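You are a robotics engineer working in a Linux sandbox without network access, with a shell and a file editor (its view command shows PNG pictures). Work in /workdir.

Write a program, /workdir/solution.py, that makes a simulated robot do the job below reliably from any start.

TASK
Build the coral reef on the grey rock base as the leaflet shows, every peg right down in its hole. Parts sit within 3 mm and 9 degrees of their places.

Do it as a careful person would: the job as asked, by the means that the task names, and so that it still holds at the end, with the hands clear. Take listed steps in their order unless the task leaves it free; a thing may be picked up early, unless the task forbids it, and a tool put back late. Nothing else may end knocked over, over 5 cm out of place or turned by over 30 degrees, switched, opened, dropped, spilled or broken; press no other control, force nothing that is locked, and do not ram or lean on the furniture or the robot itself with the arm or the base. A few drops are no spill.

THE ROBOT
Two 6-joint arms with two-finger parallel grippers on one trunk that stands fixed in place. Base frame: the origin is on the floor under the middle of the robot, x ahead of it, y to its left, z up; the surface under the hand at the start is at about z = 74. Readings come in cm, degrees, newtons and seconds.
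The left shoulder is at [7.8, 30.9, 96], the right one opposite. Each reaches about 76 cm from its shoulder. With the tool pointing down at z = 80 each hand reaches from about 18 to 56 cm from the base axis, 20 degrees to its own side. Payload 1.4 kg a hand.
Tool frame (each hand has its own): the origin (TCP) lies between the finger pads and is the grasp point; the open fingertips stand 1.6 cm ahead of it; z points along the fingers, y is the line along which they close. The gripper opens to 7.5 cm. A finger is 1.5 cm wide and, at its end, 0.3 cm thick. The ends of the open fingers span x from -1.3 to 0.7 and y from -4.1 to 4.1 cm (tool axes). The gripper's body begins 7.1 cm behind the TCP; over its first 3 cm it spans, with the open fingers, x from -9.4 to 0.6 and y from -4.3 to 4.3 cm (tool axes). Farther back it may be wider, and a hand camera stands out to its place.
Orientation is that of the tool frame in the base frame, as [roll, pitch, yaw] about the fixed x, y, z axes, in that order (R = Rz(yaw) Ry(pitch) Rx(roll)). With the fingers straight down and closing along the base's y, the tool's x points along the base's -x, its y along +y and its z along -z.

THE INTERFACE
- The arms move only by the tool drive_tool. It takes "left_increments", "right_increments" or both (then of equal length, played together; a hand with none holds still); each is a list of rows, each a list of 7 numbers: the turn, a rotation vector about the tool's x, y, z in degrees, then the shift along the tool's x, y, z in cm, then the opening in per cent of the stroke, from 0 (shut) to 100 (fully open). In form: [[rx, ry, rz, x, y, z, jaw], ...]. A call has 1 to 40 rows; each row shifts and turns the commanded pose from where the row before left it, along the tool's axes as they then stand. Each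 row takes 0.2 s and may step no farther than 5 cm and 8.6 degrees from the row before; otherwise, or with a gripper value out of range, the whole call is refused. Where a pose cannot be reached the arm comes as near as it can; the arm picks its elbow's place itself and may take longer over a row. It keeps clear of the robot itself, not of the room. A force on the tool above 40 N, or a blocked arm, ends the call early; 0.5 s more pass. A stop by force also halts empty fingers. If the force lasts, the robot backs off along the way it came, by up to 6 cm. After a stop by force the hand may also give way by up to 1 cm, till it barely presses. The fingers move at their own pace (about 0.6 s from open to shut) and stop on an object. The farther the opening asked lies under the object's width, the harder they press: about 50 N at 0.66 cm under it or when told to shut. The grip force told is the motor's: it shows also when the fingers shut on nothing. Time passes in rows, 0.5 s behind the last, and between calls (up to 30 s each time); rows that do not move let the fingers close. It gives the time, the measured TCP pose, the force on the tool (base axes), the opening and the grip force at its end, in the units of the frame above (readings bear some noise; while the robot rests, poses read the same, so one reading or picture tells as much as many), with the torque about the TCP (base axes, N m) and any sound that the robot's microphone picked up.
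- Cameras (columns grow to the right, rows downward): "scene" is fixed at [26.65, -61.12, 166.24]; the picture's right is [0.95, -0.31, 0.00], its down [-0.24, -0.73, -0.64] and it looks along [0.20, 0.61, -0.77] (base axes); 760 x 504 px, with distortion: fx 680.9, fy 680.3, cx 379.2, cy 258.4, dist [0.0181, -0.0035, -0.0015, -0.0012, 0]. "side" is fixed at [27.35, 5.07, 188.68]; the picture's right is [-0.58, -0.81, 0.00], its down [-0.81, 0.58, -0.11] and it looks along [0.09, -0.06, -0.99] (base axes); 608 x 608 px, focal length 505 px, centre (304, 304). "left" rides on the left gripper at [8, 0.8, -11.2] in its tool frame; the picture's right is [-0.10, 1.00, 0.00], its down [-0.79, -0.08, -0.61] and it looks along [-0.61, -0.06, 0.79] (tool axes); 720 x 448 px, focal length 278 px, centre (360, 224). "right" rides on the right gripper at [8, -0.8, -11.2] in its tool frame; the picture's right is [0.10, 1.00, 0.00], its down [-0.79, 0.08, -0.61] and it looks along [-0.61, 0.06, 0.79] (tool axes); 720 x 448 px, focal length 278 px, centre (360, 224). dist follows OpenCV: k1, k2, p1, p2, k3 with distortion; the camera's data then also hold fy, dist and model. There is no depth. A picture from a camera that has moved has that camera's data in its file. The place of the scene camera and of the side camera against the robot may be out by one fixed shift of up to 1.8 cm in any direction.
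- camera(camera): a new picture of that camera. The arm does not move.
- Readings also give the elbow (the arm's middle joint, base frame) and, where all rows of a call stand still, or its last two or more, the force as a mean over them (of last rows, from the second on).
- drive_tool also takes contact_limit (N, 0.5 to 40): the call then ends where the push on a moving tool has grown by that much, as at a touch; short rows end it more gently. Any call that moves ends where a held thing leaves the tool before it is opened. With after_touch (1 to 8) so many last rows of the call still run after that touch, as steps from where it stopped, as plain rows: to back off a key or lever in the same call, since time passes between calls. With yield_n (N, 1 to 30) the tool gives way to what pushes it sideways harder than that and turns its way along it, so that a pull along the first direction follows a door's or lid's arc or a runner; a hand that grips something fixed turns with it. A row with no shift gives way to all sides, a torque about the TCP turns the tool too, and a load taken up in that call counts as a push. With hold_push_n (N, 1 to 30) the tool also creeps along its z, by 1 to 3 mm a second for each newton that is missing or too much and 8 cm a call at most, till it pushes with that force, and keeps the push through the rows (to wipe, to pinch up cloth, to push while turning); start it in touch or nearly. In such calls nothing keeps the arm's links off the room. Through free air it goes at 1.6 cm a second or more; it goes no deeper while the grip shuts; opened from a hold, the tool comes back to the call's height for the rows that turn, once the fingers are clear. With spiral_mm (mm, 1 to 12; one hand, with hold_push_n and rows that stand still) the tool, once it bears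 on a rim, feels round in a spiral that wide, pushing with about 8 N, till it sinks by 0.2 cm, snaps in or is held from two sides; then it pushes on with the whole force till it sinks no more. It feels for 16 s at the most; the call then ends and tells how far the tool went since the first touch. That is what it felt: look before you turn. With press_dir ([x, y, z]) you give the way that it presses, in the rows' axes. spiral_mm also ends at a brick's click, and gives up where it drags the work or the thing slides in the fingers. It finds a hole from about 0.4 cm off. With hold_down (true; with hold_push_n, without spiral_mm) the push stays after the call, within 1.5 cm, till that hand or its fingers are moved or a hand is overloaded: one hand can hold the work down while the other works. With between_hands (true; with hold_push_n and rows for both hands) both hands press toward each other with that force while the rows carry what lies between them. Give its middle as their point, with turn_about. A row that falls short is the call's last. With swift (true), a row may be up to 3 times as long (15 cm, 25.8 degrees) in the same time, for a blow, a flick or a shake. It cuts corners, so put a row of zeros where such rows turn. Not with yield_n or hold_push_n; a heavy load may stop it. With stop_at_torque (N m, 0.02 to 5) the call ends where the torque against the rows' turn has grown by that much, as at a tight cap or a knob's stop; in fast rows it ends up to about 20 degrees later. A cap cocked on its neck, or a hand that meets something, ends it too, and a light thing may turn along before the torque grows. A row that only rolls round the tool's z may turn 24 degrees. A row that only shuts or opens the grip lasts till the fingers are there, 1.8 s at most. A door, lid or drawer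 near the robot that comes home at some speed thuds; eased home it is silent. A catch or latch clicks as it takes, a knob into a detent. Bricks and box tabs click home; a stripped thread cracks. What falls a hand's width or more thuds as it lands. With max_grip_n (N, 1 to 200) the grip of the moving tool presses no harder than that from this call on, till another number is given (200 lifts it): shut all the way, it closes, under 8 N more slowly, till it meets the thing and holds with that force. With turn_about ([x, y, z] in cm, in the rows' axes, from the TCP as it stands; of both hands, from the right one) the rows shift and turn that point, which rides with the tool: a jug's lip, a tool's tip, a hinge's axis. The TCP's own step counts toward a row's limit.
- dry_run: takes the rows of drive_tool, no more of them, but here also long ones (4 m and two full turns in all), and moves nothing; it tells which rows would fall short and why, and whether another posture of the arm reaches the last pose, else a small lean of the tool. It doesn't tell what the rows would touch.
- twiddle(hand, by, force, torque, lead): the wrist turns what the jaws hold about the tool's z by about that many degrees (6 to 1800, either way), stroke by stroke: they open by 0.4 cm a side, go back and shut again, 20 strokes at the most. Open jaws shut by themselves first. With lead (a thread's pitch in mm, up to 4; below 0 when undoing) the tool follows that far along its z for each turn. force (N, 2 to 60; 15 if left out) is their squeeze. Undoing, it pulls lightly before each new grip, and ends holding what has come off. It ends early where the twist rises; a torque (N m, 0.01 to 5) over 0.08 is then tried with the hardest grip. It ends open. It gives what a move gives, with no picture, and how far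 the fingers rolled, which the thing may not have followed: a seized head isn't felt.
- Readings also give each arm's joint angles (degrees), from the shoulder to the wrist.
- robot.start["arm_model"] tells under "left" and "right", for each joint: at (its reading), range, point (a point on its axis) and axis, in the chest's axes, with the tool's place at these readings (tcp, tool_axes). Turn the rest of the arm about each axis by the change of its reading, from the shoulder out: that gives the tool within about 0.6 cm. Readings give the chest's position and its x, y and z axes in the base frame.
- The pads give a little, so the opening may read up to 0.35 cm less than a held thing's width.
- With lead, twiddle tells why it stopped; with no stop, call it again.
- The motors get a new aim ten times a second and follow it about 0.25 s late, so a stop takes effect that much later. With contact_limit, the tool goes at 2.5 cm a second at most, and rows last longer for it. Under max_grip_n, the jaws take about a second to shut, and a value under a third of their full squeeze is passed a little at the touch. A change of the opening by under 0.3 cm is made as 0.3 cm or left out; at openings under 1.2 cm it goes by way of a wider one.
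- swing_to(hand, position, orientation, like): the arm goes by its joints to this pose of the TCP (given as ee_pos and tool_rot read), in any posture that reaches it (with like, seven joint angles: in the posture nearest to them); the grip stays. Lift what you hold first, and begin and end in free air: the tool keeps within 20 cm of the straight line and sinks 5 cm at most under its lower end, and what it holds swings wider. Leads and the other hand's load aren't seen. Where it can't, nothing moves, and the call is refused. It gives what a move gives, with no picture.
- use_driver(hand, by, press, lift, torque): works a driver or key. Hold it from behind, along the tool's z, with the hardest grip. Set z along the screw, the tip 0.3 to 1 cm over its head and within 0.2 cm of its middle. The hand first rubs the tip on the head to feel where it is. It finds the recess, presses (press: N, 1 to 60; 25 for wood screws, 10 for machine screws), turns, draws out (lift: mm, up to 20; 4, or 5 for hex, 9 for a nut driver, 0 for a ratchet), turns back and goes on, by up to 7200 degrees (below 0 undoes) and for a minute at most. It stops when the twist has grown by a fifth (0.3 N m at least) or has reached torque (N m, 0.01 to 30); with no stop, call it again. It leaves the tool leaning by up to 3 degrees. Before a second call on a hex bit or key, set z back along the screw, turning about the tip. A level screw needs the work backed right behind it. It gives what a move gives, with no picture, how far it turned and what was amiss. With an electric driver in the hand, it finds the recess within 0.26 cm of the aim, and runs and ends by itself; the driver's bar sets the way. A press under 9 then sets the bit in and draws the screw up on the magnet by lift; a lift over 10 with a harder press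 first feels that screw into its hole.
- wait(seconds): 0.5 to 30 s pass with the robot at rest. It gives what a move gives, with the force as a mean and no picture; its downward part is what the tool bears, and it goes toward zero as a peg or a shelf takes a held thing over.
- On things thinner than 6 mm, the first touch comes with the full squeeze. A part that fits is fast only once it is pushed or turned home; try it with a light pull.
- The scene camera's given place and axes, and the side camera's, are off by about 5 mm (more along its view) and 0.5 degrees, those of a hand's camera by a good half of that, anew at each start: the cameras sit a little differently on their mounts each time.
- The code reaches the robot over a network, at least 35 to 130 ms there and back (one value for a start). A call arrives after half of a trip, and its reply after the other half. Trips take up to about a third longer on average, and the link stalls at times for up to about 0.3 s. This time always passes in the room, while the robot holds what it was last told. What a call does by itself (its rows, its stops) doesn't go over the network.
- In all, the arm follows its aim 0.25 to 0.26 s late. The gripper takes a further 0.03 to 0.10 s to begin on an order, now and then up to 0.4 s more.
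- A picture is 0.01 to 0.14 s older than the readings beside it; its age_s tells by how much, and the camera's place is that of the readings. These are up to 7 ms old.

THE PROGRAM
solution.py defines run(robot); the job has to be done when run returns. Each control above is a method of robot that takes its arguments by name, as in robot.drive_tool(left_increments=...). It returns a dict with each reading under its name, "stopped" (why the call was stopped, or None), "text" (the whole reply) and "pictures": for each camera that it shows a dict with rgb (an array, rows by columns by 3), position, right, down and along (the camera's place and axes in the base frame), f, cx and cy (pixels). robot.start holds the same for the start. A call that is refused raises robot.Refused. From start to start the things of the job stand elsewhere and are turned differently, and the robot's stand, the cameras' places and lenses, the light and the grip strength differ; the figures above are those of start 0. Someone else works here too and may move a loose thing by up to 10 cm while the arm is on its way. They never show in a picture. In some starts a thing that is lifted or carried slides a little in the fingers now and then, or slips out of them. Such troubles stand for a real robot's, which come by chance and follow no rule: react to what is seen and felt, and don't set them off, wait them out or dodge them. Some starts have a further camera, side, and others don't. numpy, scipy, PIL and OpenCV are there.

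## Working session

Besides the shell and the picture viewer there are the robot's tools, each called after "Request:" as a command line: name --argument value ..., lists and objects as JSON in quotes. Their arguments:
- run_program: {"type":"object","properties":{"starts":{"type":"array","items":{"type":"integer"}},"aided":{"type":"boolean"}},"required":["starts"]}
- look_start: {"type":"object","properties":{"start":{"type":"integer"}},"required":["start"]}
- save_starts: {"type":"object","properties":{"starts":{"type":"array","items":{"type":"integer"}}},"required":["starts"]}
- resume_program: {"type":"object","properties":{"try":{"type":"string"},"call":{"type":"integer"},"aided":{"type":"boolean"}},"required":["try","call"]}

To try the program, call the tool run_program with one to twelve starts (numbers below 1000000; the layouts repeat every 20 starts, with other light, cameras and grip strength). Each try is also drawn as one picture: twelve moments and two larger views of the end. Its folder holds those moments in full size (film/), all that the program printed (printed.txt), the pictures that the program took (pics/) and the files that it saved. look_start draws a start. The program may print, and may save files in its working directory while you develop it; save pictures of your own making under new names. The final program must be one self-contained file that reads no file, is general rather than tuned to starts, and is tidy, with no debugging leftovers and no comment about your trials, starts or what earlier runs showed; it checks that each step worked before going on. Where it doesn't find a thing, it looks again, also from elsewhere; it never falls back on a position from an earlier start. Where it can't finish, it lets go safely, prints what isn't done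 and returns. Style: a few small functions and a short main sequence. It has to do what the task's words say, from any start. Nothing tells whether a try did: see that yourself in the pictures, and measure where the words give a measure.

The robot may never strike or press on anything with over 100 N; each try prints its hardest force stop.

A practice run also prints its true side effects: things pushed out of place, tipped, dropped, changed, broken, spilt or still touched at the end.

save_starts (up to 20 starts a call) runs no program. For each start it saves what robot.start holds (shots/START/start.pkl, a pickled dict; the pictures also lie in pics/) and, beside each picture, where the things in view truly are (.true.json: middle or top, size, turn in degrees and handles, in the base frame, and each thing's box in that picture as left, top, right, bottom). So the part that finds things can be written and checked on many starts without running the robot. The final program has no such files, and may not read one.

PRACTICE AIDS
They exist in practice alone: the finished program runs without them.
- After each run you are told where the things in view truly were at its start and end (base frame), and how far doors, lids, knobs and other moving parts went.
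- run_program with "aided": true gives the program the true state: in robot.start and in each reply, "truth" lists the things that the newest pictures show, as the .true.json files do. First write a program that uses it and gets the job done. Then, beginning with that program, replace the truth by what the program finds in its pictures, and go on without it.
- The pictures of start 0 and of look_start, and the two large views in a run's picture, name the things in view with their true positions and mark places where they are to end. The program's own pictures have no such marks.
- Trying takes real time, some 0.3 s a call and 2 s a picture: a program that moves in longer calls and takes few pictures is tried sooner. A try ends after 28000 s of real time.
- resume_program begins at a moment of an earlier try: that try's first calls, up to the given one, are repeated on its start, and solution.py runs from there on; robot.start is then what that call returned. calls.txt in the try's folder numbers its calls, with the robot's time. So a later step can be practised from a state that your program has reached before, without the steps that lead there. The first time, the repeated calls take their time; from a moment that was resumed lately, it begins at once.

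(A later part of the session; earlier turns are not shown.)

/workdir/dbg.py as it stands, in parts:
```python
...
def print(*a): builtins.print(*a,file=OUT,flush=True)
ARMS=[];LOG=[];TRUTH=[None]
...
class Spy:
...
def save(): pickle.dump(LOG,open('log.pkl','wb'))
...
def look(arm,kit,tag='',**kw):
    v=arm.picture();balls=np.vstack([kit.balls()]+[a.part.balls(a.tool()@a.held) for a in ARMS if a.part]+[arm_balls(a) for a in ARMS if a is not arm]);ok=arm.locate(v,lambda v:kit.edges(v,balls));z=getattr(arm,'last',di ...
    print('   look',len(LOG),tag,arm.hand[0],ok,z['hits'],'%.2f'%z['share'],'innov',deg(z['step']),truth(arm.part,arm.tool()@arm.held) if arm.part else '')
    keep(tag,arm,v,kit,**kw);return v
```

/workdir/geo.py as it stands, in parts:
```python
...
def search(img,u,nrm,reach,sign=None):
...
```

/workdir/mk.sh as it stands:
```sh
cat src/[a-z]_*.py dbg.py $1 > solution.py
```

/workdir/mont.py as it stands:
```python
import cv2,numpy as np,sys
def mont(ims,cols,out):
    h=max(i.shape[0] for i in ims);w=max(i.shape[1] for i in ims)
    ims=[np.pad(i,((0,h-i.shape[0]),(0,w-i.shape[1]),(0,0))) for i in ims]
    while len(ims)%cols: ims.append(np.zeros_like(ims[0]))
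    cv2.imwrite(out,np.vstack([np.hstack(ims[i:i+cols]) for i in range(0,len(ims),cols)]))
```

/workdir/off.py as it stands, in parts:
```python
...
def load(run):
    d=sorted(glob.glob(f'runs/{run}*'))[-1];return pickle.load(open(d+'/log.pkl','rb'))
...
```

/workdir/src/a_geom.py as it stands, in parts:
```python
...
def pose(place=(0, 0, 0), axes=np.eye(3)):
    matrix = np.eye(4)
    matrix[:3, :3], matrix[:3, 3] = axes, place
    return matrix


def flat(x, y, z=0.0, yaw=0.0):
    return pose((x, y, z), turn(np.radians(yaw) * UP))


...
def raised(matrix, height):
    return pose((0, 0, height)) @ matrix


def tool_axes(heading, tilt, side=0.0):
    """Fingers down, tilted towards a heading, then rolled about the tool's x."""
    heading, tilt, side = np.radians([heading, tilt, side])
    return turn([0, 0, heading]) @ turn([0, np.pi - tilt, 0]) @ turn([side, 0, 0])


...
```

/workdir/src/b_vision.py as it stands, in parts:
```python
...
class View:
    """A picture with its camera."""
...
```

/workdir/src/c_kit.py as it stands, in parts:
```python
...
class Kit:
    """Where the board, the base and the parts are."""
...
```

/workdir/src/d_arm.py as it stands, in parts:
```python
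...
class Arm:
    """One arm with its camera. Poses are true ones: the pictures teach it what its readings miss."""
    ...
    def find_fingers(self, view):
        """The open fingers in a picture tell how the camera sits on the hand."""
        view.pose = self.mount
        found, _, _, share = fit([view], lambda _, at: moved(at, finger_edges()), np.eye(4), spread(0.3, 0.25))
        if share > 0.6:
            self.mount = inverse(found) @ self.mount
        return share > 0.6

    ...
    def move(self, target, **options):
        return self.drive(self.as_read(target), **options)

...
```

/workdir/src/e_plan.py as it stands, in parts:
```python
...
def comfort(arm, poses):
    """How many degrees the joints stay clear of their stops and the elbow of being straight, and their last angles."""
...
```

```bash
cd /workdir && cat dbg.py exp7.py off.py
```

```text
import pickle,time
np.set_printoptions(precision=2,suppress=True,linewidth=220)
import builtins
OUT=open('out.txt','w')
def print(*a): builtins.print(*a,file=OUT,flush=True)
ARMS=[];LOG=[];TRUTH=[None]
def deg(s): return np.r_[np.degrees(s[:3]),s[3:]]
class Spy:
    def __init__(s,robot): s.r=robot;s.start=robot.start;s.Refused=robot.Refused;s.calls=0
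    def __getattr__(s,n):
        f=getattr(s.r,n)
        def g(**k):
            r=f(**k);s.calls+=1
            if r.get('truth') and n=='camera': TRUTH[0]=r['truth']
            if r.get('stopped'): print('  STOP',s.calls,n,r['stopped'],'|',r['text'][:200].replace('\n',' '))
            elif 'ound' in r.get('text','') or 'hear' in r.get('text',''): print('  TEXT',s.calls,[l for l in r['text'].split('\n') if 'ound' in l or 'hear' in l])
            return r
        return g
def keep(tag,arm,view,kit,**kw):
    LOG.append(dict(tag=tag,hand=arm.hand,rgb=view.rgb,pose=view.pose.copy(),clear=np.packbits(view.clear),focal=view.focal,centre=view.centre,tool=arm.tool(),read=arm.reading,aim=arm.aim.copy(),mount=arm.mount,q=arm.angles(),width=arm.value('grip_width'),force=arm.value('force'),time=arm.reply['time'],
        held=arm.held,part=kit.parts.index(arm.part) if arm.part else None,states=[p.state for p in kit.parts],board=kit.board.copy(),base=kit.base.copy(),truth=TRUTH[0],others=[(a.hand,a.tool(),a.held,kit.parts.index(a.part) if a.part else None,arm_balls(a)) for a in ARMS if a is not arm],call=arm.robot.calls,**kw))
def save(): pickle.dump(LOG,open('log.pkl','wb'))
def truth(part,est):
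    c=[t for t in TRUTH[0] or [] if t['name']==part.kind]
    if not c: return 'no truth'
    mid=carry(est,[0,0,(part.height-1.2)/2])
    t=min(c,key=lambda t:np.linalg.norm(np.array(t['centre'])-mid))
    return f"true-est {np.array(t['centre'])-mid} yaw {t['yaw']+90-np.degrees(np.arctan2(est[1,0],est[0,0])):.1f} tilt {t['tilt']} (est {np.degrees(np.arccos(min(1,est[2,2]))):.1f})"
def state(tag,arm,ref=None):
    print('  ',tag,arm.robot.calls,'F',arm.value('force'),'w',arm.value('grip_width'),'aim-read',(arm.aim-arm.reading)[:3,3],'' if ref is None else f'off {deg(step_to(ref,arm.tool()))}')
def look(arm,kit,tag='',**kw):
    v=arm.picture();balls=np.vstack([kit.balls()]+[a.part.balls(a.tool()@a.held) for a in ARMS if a.part]+[arm_balls(a) for a in ARMS if a is not arm]);ok=arm.locate(v,lambda v:kit.edges(v,balls));z=getattr(arm,'last',dict(hits=0,share=0,step=np.zeros(6)))
    print('   look',len(LOG),tag,arm.hand[0],ok,z['hits'],'%.2f'%z['share'],'innov',deg(z['step']),truth(arm.part,arm.tool()@arm.held) if arm.part else '')
    keep(tag,arm,v,kit,**kw);return v
PARK={'left':pose((33,42,98),tool_axes(0,10)),'right':pose((33,-42,98),tool_axes(0,10))}
def lower(arm,target,heights):
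    for h in heights:
        gap=step_to(arm.tool(),raised(target,h))
        if why:=arm.drive(nudged(arm.aim,gap*[.6,.6,.6,.8,.8,.8]),pace=.5): return why
def rise(arm,T,h):
    for _ in range(12):
        gap=step_to(arm.tool(),raised(T,h))
        if gap[5]<.3: return
        if why:=arm.drive(nudged(arm.aim,np.r_[.5*gap[:5],min(gap[5]+.3,1.2)]),pace=.4,rest=0): return why
def pick(arm,kit,part,grasp,opening):
    T=kit.board@part.seat@grasp;arm.jaw=opening/.075
    travel(arm,kit,raised(T,part.height+2));look(arm,kit,'above')
    arm.move(raised(T,2.0),pace=1.5,rest=2);look(arm,kit,'pre')
    lower(arm,T,(1.2,.5,0,0));state('at',arm,T)
    arm.settle(T,within=.12,tries=3)
    ledge=len(part.pegs)>1
    arm.grip(0,max_grip_n=12 if ledge else 200)
    if ledge: arm.grip(0)
    look(arm,kit,'shut');state('shut',arm,T);T=arm.tool()
    arm.part,arm.held,part.state=part,inverse(T)@kit.board@part.seat,'held'
    if ledge:
        for h in(1,1.7):
            rise(arm,T,h);state('lift',arm,T);look(arm,kit,'lift')
        arm.grip(0,max_grip_n=25)
    rise(arm,T,3.5 if ledge else 2);state('lift',arm,T);look(arm,kit,'lift')
    if ledge:
        arm.grip(0,max_grip_n=200);arm.grip(0);state('hard',arm,T)
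        y=arm.held[:3,0];w=np.cross(y,[0,np.sign(y[1]),0]);c=carry(arm.held,(0,0,1.2))
        arm.held=pose(c)@pose(axes=turn(unit(w)*np.arcsin(np.linalg.norm(w))))@pose(-c)@arm.held
        v=look(arm,kit,'snap');ledge_fit(arm,part,[v],spread(4,.4))
def ledge_fit(arm,part,views,cover):
    balls=placed(arm.tool(),hand_balls(arm.value('grip_width')))[:90]
    f,left,hits,share=fit(views,lambda v,at:unhidden(np.vstack([hole_edges(s,at@k,v.pose[:3,3]) for s,k in part.sockets]),v,balls),arm.tool()@arm.held,cover)
    print('   ledge fit',hits,share,deg(step_to(arm.tool()@arm.held,f)),deg(np.sqrt(np.diag(left))),truth(part,f))
    if share>.6: arm.held=inverse(arm.tool())@f
def place(arm,kit,part,opening):
    other=ARMS[arm is ARMS[0]]
    goal=lambda:kit.base@part.goal@inverse(arm.held)
    travel(arm,kit,raised(goal(),4.0));v=look(arm,kit,'over')
    if arm.value('grip_width')<1: raise StopIteration
    vp=viewpoints(other,arm,kit,arm.tool()@arm.held);print('   viewpoint',np.array(vp[0][2]) if vp else None)
    if vp:
        travel(other,kit,vp[0][1]);w=look(other,kit,'obs');print('      ',truth(part,arm.tool()@arm.held))
        if len(part.pegs)>1: ledge_fit(arm,part,[v,w],spread(2,.4))
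    G=goal()
    lower(arm,G,(3.0,2.4,1.9));look(arm,kit,'hover')
    lower(arm,G,(1.65,1.4));state('hover',arm,G)
    H=[]
    for k in range(14):
        gap=step_to(arm.tool(),G);H.append(-gap[5])
        if len(H)>3 and H[-4]-H[-1]<.15 or H[-1]<-.8: break
        arm.drive(nudged(arm.aim,gap*[0,0,0,.6,.6,0]*(H[-1]>.8)+[0,0,0,0,0,-.3]),pace=.3)
    print('   down',np.array(H));state('down',arm,G)
    arm.drive(raised(arm.aim,.6),pace=.3)
    arm.grip(opening,max_grip_n=200);state('open',arm,G)
    arm.part=None;part.state='built';look(arm,kit,'open');print('   END',part.kind,truth(part,kit.base@part.goal))
    arm.drive(raised(arm.aim,part.height+2),pace=1.5)
    travel(other,kit,PARK[other.hand])
def run(robot):
    robot=Spy(robot)
    b=[t for t in robot.start['truth'] if t['name']=='rock base'][0]
    kit=Kit(flat(*b['centre'][:2],0,b['yaw']+90));arms=L,R=Arm(robot,'left'),Arm(robot,'right');ARMS[:]=arms
    try:
        for a in arms: print(a.find_fingers(View(robot.start['pictures'][a.hand])))
        R.move(pose((47,-14,92),tool_axes(30,25)),rest=2);look(R,kit);R.move(PARK['right'])
        L.move(pose((52,26,92),tool_axes(-10,20)),rest=2);look(L,kit)
        last=L
        for p in kit.parts:
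            m,arm,grasp,opening,info=grips(arms,kit,p,kit.board@p.seat,kit.base@p.goal)[0]
            print(p.kind,arm.hand,np.array(info),'t',last.reply['time'],'call',robot.calls)
            if arm is not last: travel(last,kit,PARK[last.hand]);last=arm
            try: pick(arm,kit,p,grasp,opening);place(arm,kit,p,opening)
            except StopIteration:
                print('   LOST',p.kind);arm.part=None;p.state='lost';travel(arm,kit,PARK[arm.hand])
                r=robot.camera(camera='scene');LOG.append(dict(tag='scene',pic=r['pictures']['scene'],truth=r['truth']));print([t for t in r['truth'] if t['name']==p.kind])
        travel(last,kit,PARK[last.hand])
    finally: save()
import glob
exec(''.join(open(f).read() for f in sorted(glob.glob('src/[a-z]_*.py'))))
import pickle,time,types
from mont import mont
np.set_printoptions(precision=2,suppress=True,linewidth=220)
def deg(s): return np.r_[np.degrees(s[:3]),s[3:]]
def draw(v,edges,k=1,box=None):
    x0,y0,x1,y1=box or (0,0,v.rgb.shape[1],v.rgb.shape[0])
    im=cv2.resize(np.ascontiguousarray(v.rgb[y0:y1,x0:x1,::-1]),None,fx=k,fy=k,interpolation=cv2.INTER_CUBIC)
    for p in v.pixels(edges[:,:3]): cv2.circle(im,tuple(((p+.5-[x0,y0])*k*4).astype(int).tolist()),4,(0,255,0),-1,shift=2)
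    return np.ascontiguousarray(im[::-1,::-1])
def load(run):
    d=sorted(glob.glob(f'runs/{run}*'))[-1];return pickle.load(open(d+'/log.pkl','rb'))
def mkview(l):
    if 'view' in l: pic=l['view']
    else: pic=pickle.load(open('shots/13/start.pkl','rb'))['pictures'][l['hand']]
    v=View({**pic,'rgb':l['rgb']});v.pose=l['pose'].copy();v.clear=l['clear'] if l['clear'].ndim==2 else np.unpackbits(l['clear']).reshape(l['rgb'].shape[:2])
    if 'focal' in l: v.focal,v.centre=l['focal'],l['centre']
    return v
def crop(v,P,half=4.5,n=300):
    eye=v.pose[:3,3];z=unit(P-eye);x=unit(np.cross(z,UP));y=np.cross(z,x)
    g=np.linspace(-half,half,n);pts=P+g[None,:,None]*x+g[:,None,None]*y
    return cv2.remap(v.rgb[:,:,::-1].copy(),v.pixels(pts).astype(np.float32),None,cv2.INTER_CUBIC)
```

```bash
cd /workdir && ls runs | tail -20 && cat runs/009_start3/out.txt | tail -60 | cut -c1-260
```

```text
003_start13
004_start13
005_start13
006_start13
007_start13
008_start13
008_start2
008_start5
009_start0
009_start1
009_start10
009_start11
009_start12
009_start14
009_start3
009_start4
009_start6
009_start7
009_start8
009_start9
   look 81 over l True 213 0.85 innov [-0.01 -0.08 -0.04  0.04 -0.04 -0.04] true-est [ 0.   31.98 -5.63] yaw -19.5 tilt 0 (est 2.0)
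   LOST sea urchin
[{'name': 'sea urchin', 'centre': [45.7, 46.3, 77.7], 'size': [3.9, 3.8, 4.6], 'yaw': -110.0, 'tilt': 0, 'foot_top_z': [75.4, 80.0]}]
brain coral left [-30.    25.     0.     1.53   0.    56.18   2.  ] t 522.0 call 411
   look 83 above l True 265 0.83 innov [ 0.01  0.01  0.13  0.03  0.09 -0.01] 
   look 84 pre l True 224 0.81 innov [-0.02  0.01 -0.01  0.02  0.02 -0.01] 
   at 419 F [1.7, 0.8, -0.5] w 5.59 aim-read [0.34 0.97 0.34] off [-0.06 -0.19 -0.3   0.04 -0.09  0.1 ]
   look 85 shut l True 182 0.73 innov [-0.03 -0.01 -0.18  0.03 -0.07 -0.03] 
   shut 421 F [-0.8, 0.3, 0.4] w 3.81 aim-read [0.33 0.92 0.41] off [ 0.13 -0.05 -0.22  0.07 -0.11  0.  ]
   lift 424 F [0.4, 0.3, -0.4] w 3.81 aim-read [0.85 0.83 1.17] off [ 0.04  0.66  0.06 -0.26  0.04  2.27]
   look 86 lift l True 270 0.81 innov [-0.02  0.07  0.01 -0.01 -0.01 -0.04] true-est [-0.11 -0.11  0.06] yaw 0.9 tilt 1 (est 0.8)
   look 87 over l True 204 0.86 innov [ 0.12 -0.11  0.03  0.04  0.07  0.06] true-est [-0.02 -0.13  0.02] yaw 0.5 tilt 1 (est 1.8)
   viewpoint [60.   27.    9.   35.   36.    3.24 58.44  0.97]
   look 88 obs r True 150 0.82 innov [-0.46  0.11 -0.25  0.03 -0.2  -0.21] 
       true-est [-0.02 -0.13  0.02] yaw 0.5 tilt 1 (est 1.8)
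   look 89 hover l True 193 0.80 innov [ 0.08  0.   -0.07 -0.01 -0.05 -0.02] true-est [-0.04 -0.14  0.01] yaw 1.1 tilt 1 (est 0.2)
   hover 436 F [0.7, -0.5, 0.0] w 3.81 aim-read [0.71 0.82 0.19] off [-0.11 -0.12 -0.11  0.03 -0.04  1.49]
   down [ 1.49  1.24  0.95  0.6   0.26  0.01  0.   -0.03 -0.04]
   down 444 F [-2.7, 1.0, 6.3] w 3.81 aim-read [ 0.64  0.83 -0.66] off [ 0.2   0.02 -0.03  0.04 -0.   -0.04]
   open 446 F [0.6, -0.1, -0.1] w 5.61 aim-read [0.45 0.88 0.02] off [ 0.07 -0.36 -0.08  0.23 -0.05 -0.12]
   look 90 open l True 187 0.82 innov [ 0.05 -0.   -0.12 -0.02 -0.05 -0.02] 
   END brain coral true-est [-0.   -0.1  -0.05] yaw 0.0 tilt 0 (est 0.0)
sea anemone right [30.   30.    0.    1.63  0.   29.47  2.  ] t 561.4 call 449
   look 91 above r True 186 0.89 innov [ 0.5  -0.35  0.03  0.15  0.16  0.2 ] 
   look 92 pre r True 161 0.88 innov [ 0.21 -0.08  0.18  0.02  0.12  0.03] 
   at 458 F [-1.0, -0.5, 0.3] w 5.38 aim-read [-0.36  0.06 -0.34] off [-0.21  0.1   0.11 -0.03 -0.03  0.02]
   look 93 shut r True 144 0.90 innov [ 0.13  0.02 -0.11  0.04 -0.05 -0.01] 
   shut 460 F [-2.4, -0.9, 0.8] w 3.31 aim-read [-0.38  0.   -0.3 ] off [-0.22 -0.06 -0.39  0.03 -0.08 -0.03]
   lift 463 F [1.1, 0.0, 0.1] w 3.31 aim-read [-0.08  0.27  0.3 ] off [-0.18  0.1  -0.08 -0.08 -0.14  2.46]
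   look 94 lift r True 171 0.89 innov [ 0.04 -0.05  0.07  0.01  0.05 -0.05] true-est [0.12 0.03 0.07] yaw 0.1 tilt 1 (est 0.2)
   look 95 over r True 196 0.80 innov [-0.25  0.02 -0.01  0.04 -0.14 -0.17] true-est [-0.06  0.03  0.08] yaw -0.4 tilt 1 (est 0.5)
   viewpoint [-60.    27.     9.   -35.    36.     3.21  34.5    0.95]
   look 96 obs l True 176 0.89 innov [ 0.29 -0.05  0.2   0.03  0.14 -0.05] 
       true-est [-0.06  0.03  0.08] yaw 0.6 tilt 1 (est 0.5)
   look 97 hover r True 176 0.80 innov [-0.07 -0.02  0.11 -0.02 -0.01 -0.03] true-est [-0.09  0.03  0.05] yaw -0.2 tilt 1 (est 0.3)
   hover 475 F [-0.2, 0.8, -0.8] w 3.31 aim-read [-0.21 -0.   -0.36] off [ 0.09  0.08  0.2  -0.04  0.07  1.5 ]
   down [ 1.5   1.42  1.08  0.92  0.88  0.82  0.04 -0.01 -0.   -0.04]
   down 484 F [-1.0, -0.5, 3.7] w 3.31 aim-read [-0.36 -0.1  -1.5 ] off [ 0.19 -0.32  0.15  0.03  0.04 -0.04]
   open 486 F [0.3, 0.2, 0.6] w 5.42 aim-read [-0.39 -0.07 -0.86] off [ 0.15 -0.23  0.05  0.05  0.01 -0.08]
   look 98 open r True 132 0.74 innov [-0.03 -0.02  0.16 -0.03  0.02  0.01] 
   END sea anemone true-est [ 0.    0.   -0.05] yaw 0.0 tilt 0 (est 0.0)
plate coral right [30.   30.    0.    1.22  0.   47.21  1.71] t 611.6 call 489
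   look 99 above r True 232 0.82 innov [ 0.76 -0.18  0.08  0.06  0.24  0.27] 
   look 100 pre r True 129 0.78 innov [ 0.26  0.05  0.06 -0.05  0.1   0.04] 
   at 499 F [0.5, -0.6, 0.5] w 5.42 aim-read [-0.15 -0.11 -0.23] off [ 0.03  0.04 -0.11  0.11  0.02  0.12]
   look 101 shut r True 73 0.80 innov [ 0.1   0.06 -0.04 -0.02  0.01  0.  ] 
   shut 503 F [-0.9, 0.2, 2.3] w 3.31 aim-read [-0.27 -0.13 -0.08] off [ 0.19 -0.14 -0.07  0.04  0.   -0.15]
   lift 505 F [-0.9, 0.4, 0.6] w 3.31 aim-read [ 0.   -0.03  0.35] off [-0.2   0.93  0.17 -0.24 -0.07  1.93]
   look 102 lift r True 137 0.83 innov [ 0.12  0.03  0.05 -0.    0.07 -0.01] true-est [ 0.23 -0.11  0.02] yaw -1.2 tilt 4 (est 0.8)
   look 103 over r True 176 0.79 innov [-0.43 -0.09 -0.02  0.07 -0.19 -0.15] true-est [ 0.13 -0.24  0.04] yaw -0.9 tilt 2 (est 0.8)
   viewpoint [-75.    27.     9.   -35.    36.     3.85  19.84   0.94]
   look 104 obs l True 100 0.75 innov [ 0.16 -0.1   0.02  0.02  0.08 -0.01] 
       true-est [ 0.13 -0.14  0.14] yaw -0.9 tilt 2 (est 0.8)
   look 105 hover r True 164 0.76 innov [-0.12 -0.09  0.12  0.04 -0.03 -0.03] true-est [ 0.11 -0.16  0.15] yaw -0.9 tilt 3 (est 0.4)
   hover 517 F [-3.4, -2.9, -1.7] w 3.31 aim-read [-0.22 -0.04 -0.27] off [-0.06  0.06  0.06 -0.14  0.08  1.35]
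   down [ 1.35  1.11  0.85  0.7   0.36 -0.   -0.02 -0.04 -0.04]
   down 525 F [-2.7, -1.6, 4.4] w 3.31 aim-read [-0.42 -0.05 -1.27] off [ 0.03 -0.11 -0.14  0.11  0.05 -0.04]
   open 527 F [-0.6, -1.0, -0.2] w 5.5 aim-read [-0.43 -0.03 -0.61] off [-0.02 -0.02 -0.14  0.12  0.03 -0.1 ]
   look 106 open r True 162 0.78 innov [-0.1  -0.13  0.11 -0.    0.03 -0.01] 
   END plate coral true-est [ 0.1 -0.1  0. ] yaw 0.0 tilt 0 (est 0.0)
```

```bash
cd /workdir && tail -30 runs/009_start3/calls.txt | cut -c1-300; cat runs/009_start3/printed.txt | cut -c1-600 | head -30
```

```text
502 630.6 s drive_tool
503 630.7 s camera
504 632.1 s drive_tool
505 633.4 s drive_tool
506 633.5 s camera
507 634.3 s drive_tool
508 637.0 s drive_tool
509 637.1 s camera
510 642.7 s drive_tool
511 642.8 s camera
512 644.0 s drive_tool
513 645.1 s drive_tool
514 646.3 s drive_tool
515 646.3 s camera
516 647.4 s drive_tool
517 648.4 s drive_tool
518 649.6 s drive_tool
519 650.7 s drive_tool
520 651.9 s drive_tool
521 652.8 s drive_tool
522 653.8 s drive_tool
523 654.7 s drive_tool
524 655.7 s drive_tool
525 656.6 s drive_tool
526 657.8 s drive_tool
527 659.1 s drive_tool
528 659.1 s camera
529 661.0 s drive_tool
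530 666.3 s drive_tool
531 670.5 s drive_tool
```

```bash
cd /workdir && grep -n "" runs/009_start3/out.txt | sed -n 130,178p | cut -c1-260; sed -n 355,412p runs/009_start3/calls.txt | tr '\n' ';'
```

```text
130:   at 268 F [-4.2, 4.5, 0.6] w 4.62 aim-read [-0.21 -0.09 -0.55] off [-0.02 -0.04  0.11  0.02  0.13 -0.15]
131:   look 55 shut l True 53 0.88 innov [-0.03 -0.03  0.03  0.05  0.04 -0.01] 
132:   shut 271 F [-0.9, 1.3, 0.0] w 2.48 aim-read [-0.18  0.03 -0.46] off [ 0.15  0.22  0.06  0.01 -0.08 -0.12]
133:   lift 274 F [2.2, -2.7, -0.3] w 2.48 aim-read [-0.1  -0.26  0.48] off [ 0.46  0.31 -0.1  -0.05  0.15  2.21]
134:   look 56 lift l True 79 0.78 innov [ 0.14 -0.08 -0.03 -0.02  0.02 -0.1 ] true-est [ 0.09 -0.12  0.05] yaw 0.2 tilt 1 (est 0.7)
135:   look 57 over l True 113 0.90 innov [-0.58 -0.05 -0.2  -0.01 -0.17  0.19] true-est [-0.12 -0.12  0.12] yaw 0.1 tilt 0 (est 0.5)
136:   viewpoint [30.   27.    9.   35.   36.    3.61 50.3   0.94]
137:   look 58 obs r True 206 0.90 innov [-0.53 -0.25  0.04 -0.08 -0.07 -0.08] 
138:       true-est [-0.12 -0.12  0.12] yaw 0.1 tilt 0 (est 0.5)
139:   look 59 hover l True 94 0.79 innov [-0.29 -0.03 -0.02  0.04 -0.01  0.07] true-est [-0.16 -0.08  0.14] yaw 1.0 tilt 1 (est 0.1)
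140:   hover 286 F [-0.2, -0.4, -0.1] w 2.48 aim-read [ 0.09  0.12 -0.54] off [-0.11 -0.14  0.08  0.14  0.1   1.67]
141:   down [ 1.67  1.4   1.07  0.84  0.54  0.19 -0.04 -0.06 -0.09 -0.1 ]
142:   down 295 F [1.4, 1.2, 5.8] w 2.48 aim-read [-0.09  0.04 -1.47] off [-0.54 -0.5   0.07  0.1  -0.04 -0.1 ]
143:   open 297 F [0.2, -0.5, 1.5] w 4.67 aim-read [-0.16  0.01 -0.9 ] off [-0.6  -0.68 -0.01  0.17 -0.01 -0.07]
144:   look 60 open l True 92 0.78 innov [-0.04 -0.08 -0.04  0.06 -0.01  0.06] 
145:   END sea fan true-est [-0.1 -0.1  0. ] yaw 1.0 tilt 0 (est 0.0)
146:staghorn coral left [-75.    35.     0.     0.84   0.    24.63   1.82] t 373.9 call 300
147:   look 61 above l True 195 0.77 innov [-0.23  0.04 -0.08 -0.01 -0.2  -0.  ] 
148:   look 62 pre l True 123 0.79 innov [-0.07  0.04 -0.14 -0.01 -0.16 -0.02] 
149:   at 310 F [0.4, 0.5, -0.5] w 4.67 aim-read [-0.   -0.08 -0.33] off [-0.1  -0.18  0.25  0.13  0.11  0.1 ]
150:   look 63 shut l True 71 0.67 innov [-0.1   0.13  0.16 -0.17 -0.02  0.04] 
151:   shut 313 F [0.9, 0.3, 0.2] w 2.48 aim-read [-0.03 -0.06 -0.23] off [-0.02 -0.03  0.44 -0.12  0.07 -0.04]
152:   lift 315 F [-0.1, 1.3, -1.0] w 2.48 aim-read [ 0.28 -0.01  0.33] off [-0.3   0.54 -0.   -0.28 -0.05  1.84]
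153:   look 64 lift l True 126 0.68 innov [-0.05 -0.04 -0.01  0.04 -0.03 -0.05] true-est [-0.14 -0.11  0.07] yaw 0.1 tilt 1 (est 0.5)
154:   look 65 over l True 110 0.83 innov [ 0.11 -0.11  0.21  0.08  0.2   0.03] true-est [-0.12 -0.01  0.11] yaw 0.5 tilt 1 (est 0.4)
155:   viewpoint [30.   27.    9.   35.   36.    2.85 21.87  0.94]
156:   look 66 obs r True 162 0.88 innov [-0.37 -0.16 -0.09 -0.01 -0.08 -0.08] 
157:       true-est [-0.12 -0.01  0.11] yaw 0.5 tilt 1 (est 0.4)
158:   look 67 hover l True 106 0.82 innov [ 0.04 -0.09  0.05  0.04  0.07  0.06] true-est [-0.13 -0.01  0.04] yaw 0.2 tilt 0 (est 0.3)
159:   hover 327 F [-0.1, 0.1, 0.4] w 2.48 aim-read [ 0.1  -0.13 -0.34] off [ 0.14  0.2  -0.07 -0.   -0.02  1.55]
160:   down [ 1.55  1.27  1.09  0.78  0.43  0.17 -0.01  0.01 -0.06 -0.06]
161:   down 336 F [0.5, 0.4, 6.2] w 2.48 aim-read [-0.1  -0.05 -1.43] off [-0.27 -0.24 -0.02  0.12 -0.04 -0.06]
162:   open 338 F [0.0, 0.1, 2.1] w 4.47 aim-read [ 0.01 -0.08 -0.78] off [-0.29 -0.16  0.02  0.01 -0.01 -0.11]
163:   look 68 open l True 106 0.87 innov [ 0.13  0.01  0.07 -0.01  0.    0.01] 
164:   END staghorn coral true-est [-0.  -0.1  0. ] yaw 0.0 tilt 0 (est 0.0)
165:staghorn coral left [-75.    45.     0.     0.34   0.     4.15   1.7 ] t 424.6 call 341
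166:   look 69 above l True 65 0.68 innov [ 0.31 -0.02 -0.36 -0.15 -0.12 -0.3 ] 
167:   look 70 pre l True 64 0.86 innov [ 0.07  0.02 -0.05 -0.06  0.03  0.17] 
168:   at 351 F [-1.7, 1.5, 0.9] w 4.49 aim-read [ 0.14 -4.11 -0.36] off [-0.04  0.16  0.06  0.02 -0.02 -0.03]
169:   look 71 shut l True 58 0.85 innov [ 0.17  0.03  0.1   0.05  0.14 -0.06] 
170:   shut 353 F [1.0, -0.9, 1.2] w 2.44 aim-read [ 0.17 -3.9  -0.32] off [ 0.04  0.4   0.02  0.08 -0.1  -0.16]
171:   lift 356 F [3.5, -3.9, -0.6] w 2.48 aim-read [ 0.26 -4.33  0.68] off [0.28 0.27 0.36 0.06 0.26 2.35]
172:   look 72 lift l True 78 0.79 innov [ 0.26  0.17  0.03 -0.16 -0.02 -0.13] true-est [ 0.17 -0.07 -0.02] yaw 0.7 tilt 1 (est 0.7)
173:   look 73 over l True 68 0.75 innov [-0.06 -0.35  0.06  0.11 -0.06  0.17] true-est [-0.01 -0.01  0.04] yaw 0.6 tilt 1 (est 1.3)
174:   viewpoint [ 60.    24.     9.   -35.    36.     4.14  28.6    0.88]
175:   look 74 obs r True 135 0.87 innov [ 0.64 -0.23  0.02  0.07 -0.01  0.39] 
176:       true-est [-0.01 -0.01  0.04] yaw 0.6 tilt 1 (est 1.3)
177:   look 75 hover l True 43 0.72 innov [ 0.1  -0.05  0.27  0.13  0.18 -0.06] true-est [-0.02 -0.    0.05] yaw 0.8 tilt 0 (est 0.2)
178:   hover 369 F [-1.7, 0.8, -0.6] w 2.48 aim-read [-0.28 -4.26 -0.33] off [ 0.18  0.05  0.26 -0.02  0.1   1.57]
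355 446.9 s drive_tool;356 448.1 s drive_tool;357 448.1 s camera;358 449.6 s drive_tool;359 451.8 s drive_tool;360 452.9 s drive_tool;361 452.9 s camera;362 457.4 s drive_tool;363 457.5 s camera;364 459.7 s drive_tool;365 461.1 s drive_tool;366 462.2 s drive_tool;367 462.2 s camera;368 463.3 s drive_tool;369 464.2 s drive_tool;370 465.4 s drive_tool;371 466.5 s drive_tool;372 467.7 s drive_tool;373 468.8 s drive_tool;374 469.8 s drive_tool;375 470.7 s drive_tool;376 471.7 s drive_tool;377 472.6 s drive_tool;378 473.8 s drive_tool;379 475.1 s drive_tool;380 475.2 s camera;381 477.2 s drive_tool;382 481.1 s drive_tool;383 482.3 s drive_tool;384 485.7 s drive_tool;385 487.5 s drive_tool;386 487.5 s camera;387 489.1 s drive_tool;388 489.2 s camera;389 491.8 s drive_tool;390 493.9 s drive_tool;391 496.1 s drive_tool;392 498.2 s drive_tool;393 499.5 s drive_tool;394 501.0 s drive_tool;395 502.6 s drive_tool;396 504.1 s drive_tool;397 504.2 s camera;398 505.7 s drive_tool;399 507.0 s drive_tool;400 508.4 s drive_tool;401 509.7 s drive_tool;402 511.1 s drive_tool;403 512.6 s drive_tool;404 513.8 s drive_tool;405 513.8 s camera;406 514.9 s drive_tool;407 517.6 s drive_tool;408 518.8 s drive_tool;409 518.8 s camera;410 522.0 s drive_tool;411 522.1 s camera;412 524.5 s drive_tool;
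```

```bash
cd /workdir && for d in runs/009_*; do echo $d; grep -h "aim-read" $d/out.txt | grep -E "^ +(at|hover) " | python3 -c "
import sys,re,numpy as np
A=[]
for l in sys.stdin:
    m=re.search(r'aim-read \[([^\]]*)\]',l);A.append([float(x) for x in m.group(1).split()])
A=np.array(A);n=np.linalg.norm(A,axis=1);print(np.round(n,1))"; done; ls runs/009_start3
```

```text
runs/009_start0
[0.3 0.1 0.5 0.2 0.3 0.3 0.4 0.2 0.2 0.4 0.4 1.5 0.4 0.2 0.3 0.4 0.3 0.3
 0.3 0.2 0.3 0.2 0.4 0.1 0.2 0.3]
runs/009_start1
[0.4 0.5 0.3 0.2 0.6 0.4 0.5 0.2 0.3 0.4 0.2 1.2 0.3 0.4 0.3 0.1 0.3 0.3
 0.3 0.3 0.3 0.2 0.3 0.3 0.3 0.4]
runs/009_start10
[0.3 0.2 0.3 0.3 0.1 0.2 0.3 0.3 0.3 0.4 0.2 1.7 0.2 0.2 0.3 0.2 0.3 0.4
 0.3 0.3 0.2 0.3 0.3 0.3 0.3 0.2]
runs/009_start11
[0.4 0.3 0.3 0.2 0.5 0.5 0.2 0.2 0.4 0.3 0.2 1.4 0.5 0.2 0.3 0.3 0.2 0.2
 0.2 0.3 0.4 0.2 0.2 0.2 0.3 0.3]
runs/009_start12
[0.4 0.3 0.4 0.2 0.3 0.6 0.4 0.2 0.2 0.3 0.3 1.6 0.6 0.3 0.2 0.3 0.5 0.4
 0.3 0.4 0.3 0.3 0.3 0.4 0.3 0.3]
runs/009_start14
[0.3 0.3 0.4 0.3 0.4 0.3 0.3 0.2 0.3 0.3 0.3 1.8 0.3 0.5 0.2 0.3 0.5 0.5
 0.2 0.2 0.3 0.3 0.4 0.5 0.4 0.3]
runs/009_start3
[ 0.3  0.5  0.3  0.1  0.5  0.3  0.4  0.2  0.5  0.4  0.6  1.6  0.6  0.6
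  0.3  0.4  4.1  4.3 16.4  1.1  1.1  0.5  0.4  0.3  0.4]
runs/009_start4
[0.3 0.3 0.2 0.3 0.4 0.3 0.4 0.2 0.5 0.3 0.3 1.9 0.2 0.4 0.4 0.  0.4 0.3
 0.4 0.3 0.2 0.1 0.2 0.2 0.3 0.1]
runs/009_start6
[0.4 0.2 0.3 0.3 0.3 0.6 0.2 0.3 0.3 0.3 0.3 1.5 0.5 0.2 0.3 0.2 0.3 0.3
 1.4 1.3 1.3 1.3 0.3 0.3 0.2 0.5]
runs/009_start7
[0.3 0.1 0.4 0.6 0.3 0.3 0.2 0.1 0.3 0.2 0.2 1.5 0.2 0.1 0.2 0.1 0.3 0.2
 0.2 0.1 0.2 0.4 0.2 0.4 0.1 0.1]
runs/009_start8
[0.2 0.4 0.5 0.3 0.3 0.4 0.1 0.2 0.3 0.3 0.3 1.2 0.4 0.3 0.2 0.3 0.6 0.5
 0.4 0.3 0.3 0.4 0.4 0.2 0.3 0.4]
runs/009_start9
[0.2 0.3 0.3 0.2 0.2 0.4 0.3 0.2 0.2 0.2 0.3 1.6 0.6 0.1 0.2 0.2 0.2 0.2
 0.2 0.2 0.1 0.3 0.2 0.4 0.3]
calls.txt
film
film.png
log.pkl
out.txt
pics
printed.txt
solution.py
```

View /workdir/start0/pics/000_scene.png

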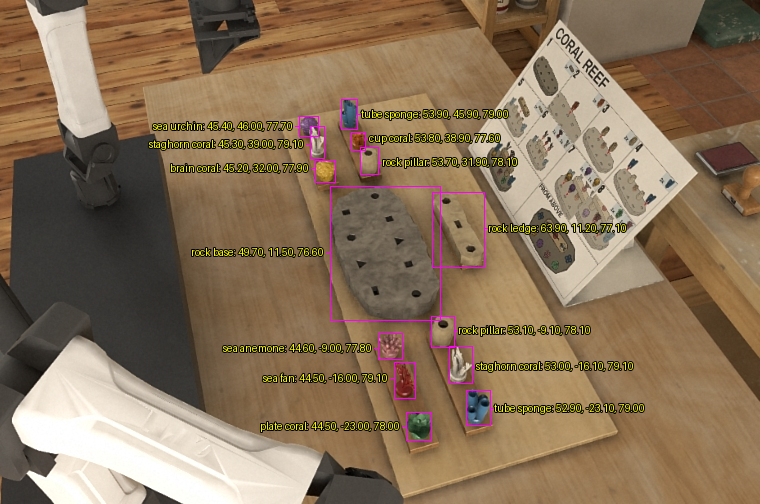

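```bash
cd /workdir && cat mont.py show.py; ls shots/0 shots/0/pics; python3 -c "
import pickle
for s in range(20):
    d=pickle.load(open(f'shots/{s}/start.pkl','rb'));print(s,list(d['pictures']),[round(x) for x in d['pictures']['scene']['position']],d['left_ee_pos'],d['right_ee_pos'])
print(d.keys())
"
```

```text
import cv2,numpy as np,sys
def mont(ims,cols,out):
    h=max(i.shape[0] for i in ims);w=max(i.shape[1] for i in ims)
    ims=[np.pad(i,((0,h-i.shape[0]),(0,w-i.shape[1]),(0,0))) for i in ims]
    while len(ims)%cols: ims.append(np.zeros_like(ims[0]))
    cv2.imwrite(out,np.vstack([np.hstack(ims[i:i+cols]) for i in range(0,len(ims),cols)]))
import sys,pickle,glob,cv2,numpy as np
from mont import mont
# show.py run cols zoom x0,y0,x1,y1 idx...
d=sorted(glob.glob(f'runs/{sys.argv[1]}*'))[-1];L=pickle.load(open(d+'/log.pkl','rb'))
k=float(sys.argv[3]);x0,y0,x1,y1=map(int,sys.argv[4].split(','));o=[]
for i in sys.argv[5:]:
    l=L[int(i)];im=cv2.resize(np.ascontiguousarray(l['rgb'][::-1,::-1,::-1][y0:y1,x0:x1]),None,fx=k,fy=k,interpolation=cv2.INTER_CUBIC)
    cv2.putText(im,f"{i} {l['tag']} {l['hand'][0]}",(4,16),0,.55,(0,255,255),1);o.append(im)
mont(o,int(sys.argv[2]),'v/a.png')
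shots/0:
pics
start.pkl

shots/0/pics:
000_left.json
000_left.png
000_left.true.json
000_right.json
000_right.png
000_right.true.json
000_scene.json
000_scene.png
000_scene.true.json
000_side.json
000_side.png
000_side.true.json
0 ['scene', 'right', 'left', 'side'] [27, -61, 166] [27.93, 43.77, 100.56] [24.23, -48.46, 97.51]
1 ['scene', 'right', 'left', 'side'] [36, 67, 156] [27.39, 44.99, 97.57] [29.75, -16.37, 103.02]
2 ['scene', 'right', 'left', 'side'] [22, -53, 171] [27.41, 44.76, 97.71] [25.05, -47.8, 97.61]
3 ['scene', 'right', 'left', 'side'] [33, 72, 158] [27.79, 44.0, 97.42] [24.38, -48.22, 97.47]
4 ['scene', 'right', 'left', 'side'] [18, -61, 163] [27.79, 44.32, 97.6] [24.62, -48.1, 101.63]
5 ['scene', 'right', 'left', 'side'] [34, 76, 149] [27.41, 44.99, 97.71] [33.88, -20.15, 97.67]
6 ['scene', 'right', 'left', 'side'] [10, -64, 201] [27.53, 44.32, 97.49] [24.62, -47.93, 97.58]
7 ['scene', 'right', 'left', 'side'] [0, -48, 164] [27.76, 43.92, 97.45] [24.38, -48.28, 97.8]
8 ['scene', 'right', 'left', 'side'] [27, -66, 162] [26.96, 44.97, 97.45] [25.27, -47.54, 100.02]
9 ['scene', 'right', 'left', 'side'] [17, 75, 190] [27.81, 44.16, 97.57] [32.72, -22.02, 97.68]
10 ['scene', 'right', 'left', 'side'] [6, -42, 171] [27.99, 44.27, 97.61] [24.6, -48.24, 101.57]
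11 ['scene', 'right', 'left', 'side'] [19, 80, 186] [27.86, 43.91, 102.22] [27.92, -18.26, 102.04]
12 ['scene', 'right', 'left', 'side'] [57, 79, 143] [27.24, 44.41, 97.4] [29.16, -16.25, 97.73]
13 ['scene', 'right', 'left', 'side'] [31, 71, 151] [27.4, 44.57, 97.58] [28.93, -16.51, 100.84]
14 ['scene', 'right', 'left', 'side'] [42, -55, 145] [27.65, 44.24, 101.73] [27.83, -18.46, 102.13]
15 ['scene', 'right', 'left', 'side'] [-3, -74, 217] [27.83, 44.22, 97.59] [29.1, -16.36, 97.72]
16 ['scene', 'right', 'left', 'side'] [37, 84, 135] [27.76, 44.11, 100.5] [30.16, -14.61, 102.05]
17 ['scene', 'right', 'left', 'side'] [78, 54, 160] [27.63, 44.78, 97.58] [33.15, -21.4, 97.7]
18 ['scene', 'right', 'left', 'side'] [16, 90, 177] [27.59, 44.54, 97.56] [29.64, -14.77, 97.65]
19 ['scene', 'right', 'left', 'side'] [35, -35, 160] [27.53, 44.48, 101.28] [29.1, -16.42, 102.59]
dict_keys(['stopped', 'text', 'time', 'left_ee_pos', 'left_tool_rot', 'left_force', 'left_ft_torque', 'left_grip_width', 'left_gripper_force', 'left_joint angles', 'left_elbow', 'right_ee_pos', 'right_tool_rot', 'right_force', 'right_ft_torque', 'right_grip_width', 'right_gripper_force', 'right_joint angles', 'right_elbow', 'chest position', 'chest axes', 'pictures', 'arm_model'])
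```

```bash
cd /workdir && ls runs | head; for r in runs/00[1-7]*; do echo $r $(ls $r/pics | wc -l) $(ls $r | tr '\n' ' '); done; ls -t v | head -40; cat exp1.py | head -40
```

```text
002_start1
003_start13
004_start13
005_start13
006_start13
007_start13
008_start13
008_start2
008_start5
009_start0
runs/002_start1 8 pics
runs/003_start13 34 calls.txt film film.png log.pkl pics printed.txt solution.py
runs/004_start13 164 calls.txt film film.png log.pkl pics printed.txt solution.py
runs/005_start13 24 calls.txt film film.png log.pkl pics printed.txt solution.py
runs/006_start13 110 calls.txt film film.png log.pkl pics printed.txt solution.py
runs/007_start13 76 calls.txt film film.png log.pkl pics printed.txt solution.py
a.png
c.png
b.png
sc4.png
sc3.png
sc2.png
sc1.png
sc0.png
import pickle,time
def mat(r,h): return pose(Rot.from_euler('xyz',r[h+'_tool_rot'],degrees=True).as_matrix(),r[h+'_ee_pos'])
def run(robot):
    log=[]
    def sw(h,p,R):
        t=time.time()
        try: r=robot.swing_to(hand=h,position=list(map(float,p)),orientation=list(Rot.from_matrix(R).as_euler('xyz',degrees=True)))
        except robot.Refused as e: print('refused',e);return
        print(h,p,'->',r[h+'_ee_pos'],np.round(np.degrees(Rot.from_matrix(R.T@mat(r,h)[:3,:3]).as_rotvec()),1),r[h+'_force'],r[h+'_joint angles'],r['time'],r['stopped'])
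        c=robot.camera(camera=h)
        log.append(c)
    r=robot.drive_tool(left_increments=[[0,0,0,0,0,-2,100]])
    print(r['text'],list(r),list(r['pictures']))
    sw('left',(50,22,98),toolR(-10,20))
    sw('left',(66,22,100),toolR(0,55))
    sw('left',(70,22,97),toolR(0,55))
    sw('left',(70,8,97),toolR(-5,55))
    sw('left',(67,8,91),toolR(-5,50))
    sw('left',(67,22,91),toolR(0,50))
    sw('left',(60,18,92),toolR(0,25))
    sw('left',(56,18,88),toolR(0,15))
    sw('left',(56,8,88),toolR(-10,25))
    sw('left',(52,13,90),toolR(0,10))
    sw('left',(52,40,90),toolR(0,10))
    sw('left',(58,40,88),toolR(0,20))
    sw('left',(45,40,98),toolR(0,0))
    sw('right',(52,-14,90),toolR(0,10))
    sw('right',(58,-14,88),toolR(0,25))
    print(log[-1]['text'])
    pickle.dump(log,open('log.pkl','wb'))
```

```bash
cd /workdir && cat > exp8.py <<'EOF'
def run(robot):
    robot=Spy(robot)
    b=[t for t in robot.start['truth'] if t['name']=='rock base'][0]
    kit=Kit(flat(*b['centre'][:2],0,b['yaw']+90));arms=L,R=Arm(robot,'left'),Arm(robot,'right');ARMS[:]=arms
    try:
        for a in arms: a.find_fingers(View(robot.start['pictures'][a.hand]))
        L.move(pose((52,26,94),tool_axes(-10,20)),rest=2);look(L,kit)
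        for p,h,t in [((66,22,95),0,45),((72,18,90),-10,45),((74,14,88),-15,45),((74,10,88),-18,45),((74,6,88),-20,48),((73,3,87),-22,48),((73,3,85),-22,40),((74,8,85),-20,40),((74,14,85),-15,40),((75,20,88),-10,45),((75,27,88),0,45),((77,27,96),0,55),((77,18,96),-10,55),((76,10,96),-15,55),((74,3,96),-20,55)]:
            T=pose(p,tool_axes(h,t));print(p,comfort(L,[T])[0]);L.move(T,rest=3,pace=2);look(L,kit,'leaf')
        L.move(pose((60,22,98),tool_axes(0,30)))
        for p,h,t in [((60,34,90),0,5),((60,-8,90),-30,5),((58,46,90),10,5)]:
            T=pose(p,tool_axes(h,t));print(p,comfort(L,[T])[0]);L.move(raised(T,4));L.move(T,rest=3,pace=2);look(L,kit,'rack');L.move(raised(T,4))
    finally: save()
EOF
sh mk.sh exp8.py
```

```text
(no output)
```

Request:
run_program --starts '[13]' --aided true

```text
start 13: the program ran to its end; ended at 51 s after 45 calls; force stops 0; side effects: none; picture: runs/010_start13/film.png
truly, at the start (base frame, cm): rock base middle [50.8, 13.0, 76.6], turned -90.0 degrees; cup coral middle [54.5, 40.5, 77.6], turned -60.0 degrees; tube sponge middle [54.5, 47.5, 79.0], turned -105.0 degrees; tube sponge middle [54.5, -21.5, 79.0], turned -90.0 degrees; staghorn coral middle [46.0, 40.5, 79.1], turned -65.0 degrees; staghorn coral middle [54.5, -14.5, 79.1], turned -75.0 degrees; sea fan middle [46.0, -14.5, 79.1], turned -80.0 degrees; brain coral middle [46.0, 33.5, 77.9], turned -90.0 degrees; sea urchin middle [46.0, 47.5, 77.7], turned -110.0 degrees; sea anemone middle [46.0, -7.5, 77.8], turned -115.0 degrees; plate coral middle [46.0, -21.5, 78.0], turned -70.0 degrees; rock pillar middle [54.5, 33.5, 78.1], turned -75.0 degrees; rock pillar middle [54.5, -7.5, 78.1], turned -120.0 degrees; rock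 ledge middle [65.0, 13.0, 77.1], turned -90.0 degrees
truly, at the end (base frame, cm): rock base middle [50.8, 13.0, 76.6], turned -90.0 degrees; cup coral middle [54.5, 40.5, 77.6], turned -60.0 degrees; tube sponge middle [54.5, 47.5, 79.0], turned -105.0 degrees; tube sponge middle [54.5, -21.5, 79.0], turned -90.0 degrees; staghorn coral middle [46.0, 40.5, 79.1], turned -65.0 degrees; staghorn coral middle [54.5, -14.5, 79.1], turned -75.0 degrees; sea fan middle [46.0, -14.5, 79.1], turned -80.0 degrees; brain coral middle [46.0, 33.5, 77.9], turned -90.0 degrees; sea urchin middle [46.0, 47.5, 77.7], turned -110.0 degrees; sea anemone middle [46.0, -7.5, 77.8], turned -115.0 degrees; plate coral middle [46.0, -21.5, 78.0], turned -70.0 degrees; rock pillar middle [54.5, 33.5, 78.1], turned -75.0 degrees; rock pillar middle [54.5, -7.5, 78.1], turned -120.0 degrees; rock ledge middle [65.0, 13.0, 77.1], turned -90.0 degrees
```

```bash
cd /workdir && cut -c1-150 runs/010_start13/out.txt | head -40; python3 show.py 010 3 0.7 0,0,720,448 1 3 4 5 6 7 8 9 11 12 13 14
```

```text
   look 0  l True 230 0.90 innov [ 0.05  2.96 -0.34 -0.23  0.25 -0.41] 
(66, 22, 95) 32.570550570384796
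   look 1 leaf l False 230 0.90 innov [ 0.05  2.96 -0.34 -0.23  0.25 -0.41] 
(72, 18, 90) -99
   look 2 leaf l False 230 0.90 innov [ 0.05  2.96 -0.34 -0.23  0.25 -0.41] 
(74, 14, 88) -99
   look 3 leaf l False 230 0.90 innov [ 0.05  2.96 -0.34 -0.23  0.25 -0.41] 
(74, 10, 88) -99
   look 4 leaf l False 230 0.90 innov [ 0.05  2.96 -0.34 -0.23  0.25 -0.41] 
(74, 6, 88) -99
   look 5 leaf l False 230 0.90 innov [ 0.05  2.96 -0.34 -0.23  0.25 -0.41] 
(73, 3, 87) -99
   look 6 leaf l False 230 0.90 innov [ 0.05  2.96 -0.34 -0.23  0.25 -0.41] 
(73, 3, 85) -99
   look 7 leaf l False 230 0.90 innov [ 0.05  2.96 -0.34 -0.23  0.25 -0.41] 
(74, 8, 85) -99
   look 8 leaf l False 230 0.90 innov [ 0.05  2.96 -0.34 -0.23  0.25 -0.41] 
(74, 14, 85) -99
   look 9 leaf l False 230 0.90 innov [ 0.05  2.96 -0.34 -0.23  0.25 -0.41] 
(75, 20, 88) -99
   look 10 leaf l False 230 0.90 innov [ 0.05  2.96 -0.34 -0.23  0.25 -0.41] 
(75, 27, 88) -99
   look 11 leaf l False 230 0.90 innov [ 0.05  2.96 -0.34 -0.23  0.25 -0.41] 
(77, 27, 96) -99
   look 12 leaf l False 230 0.90 innov [ 0.05  2.96 -0.34 -0.23  0.25 -0.41] 
(77, 18, 96) -99
   look 13 leaf l False 230 0.90 innov [ 0.05  2.96 -0.34 -0.23  0.25 -0.41] 
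(76, 10, 96) -99
   look 14 leaf l False 230 0.90 innov [ 0.05  2.96 -0.34 -0.23  0.25 -0.41] 
(74, 3, 96) -99
   look 15 leaf l False 230 0.90 innov [ 0.05  2.96 -0.34 -0.23  0.25 -0.41] 
(60, 34, 90) -99
   look 16 rack l True 138 0.85 innov [-0.12  0.06 -0.03  0.01 -0.1  -0.02] 
(60, -8, 90) -99
   look 17 rack l True 189 0.89 innov [ 0.04  0.09 -0.17 -0.08 -0.07 -0.06] 
(58, 46, 90) -99
   look 18 rack l True 22 0.92 innov [-0.21 -0.13  0.02 -0.15 -0.14  0.02] 
```

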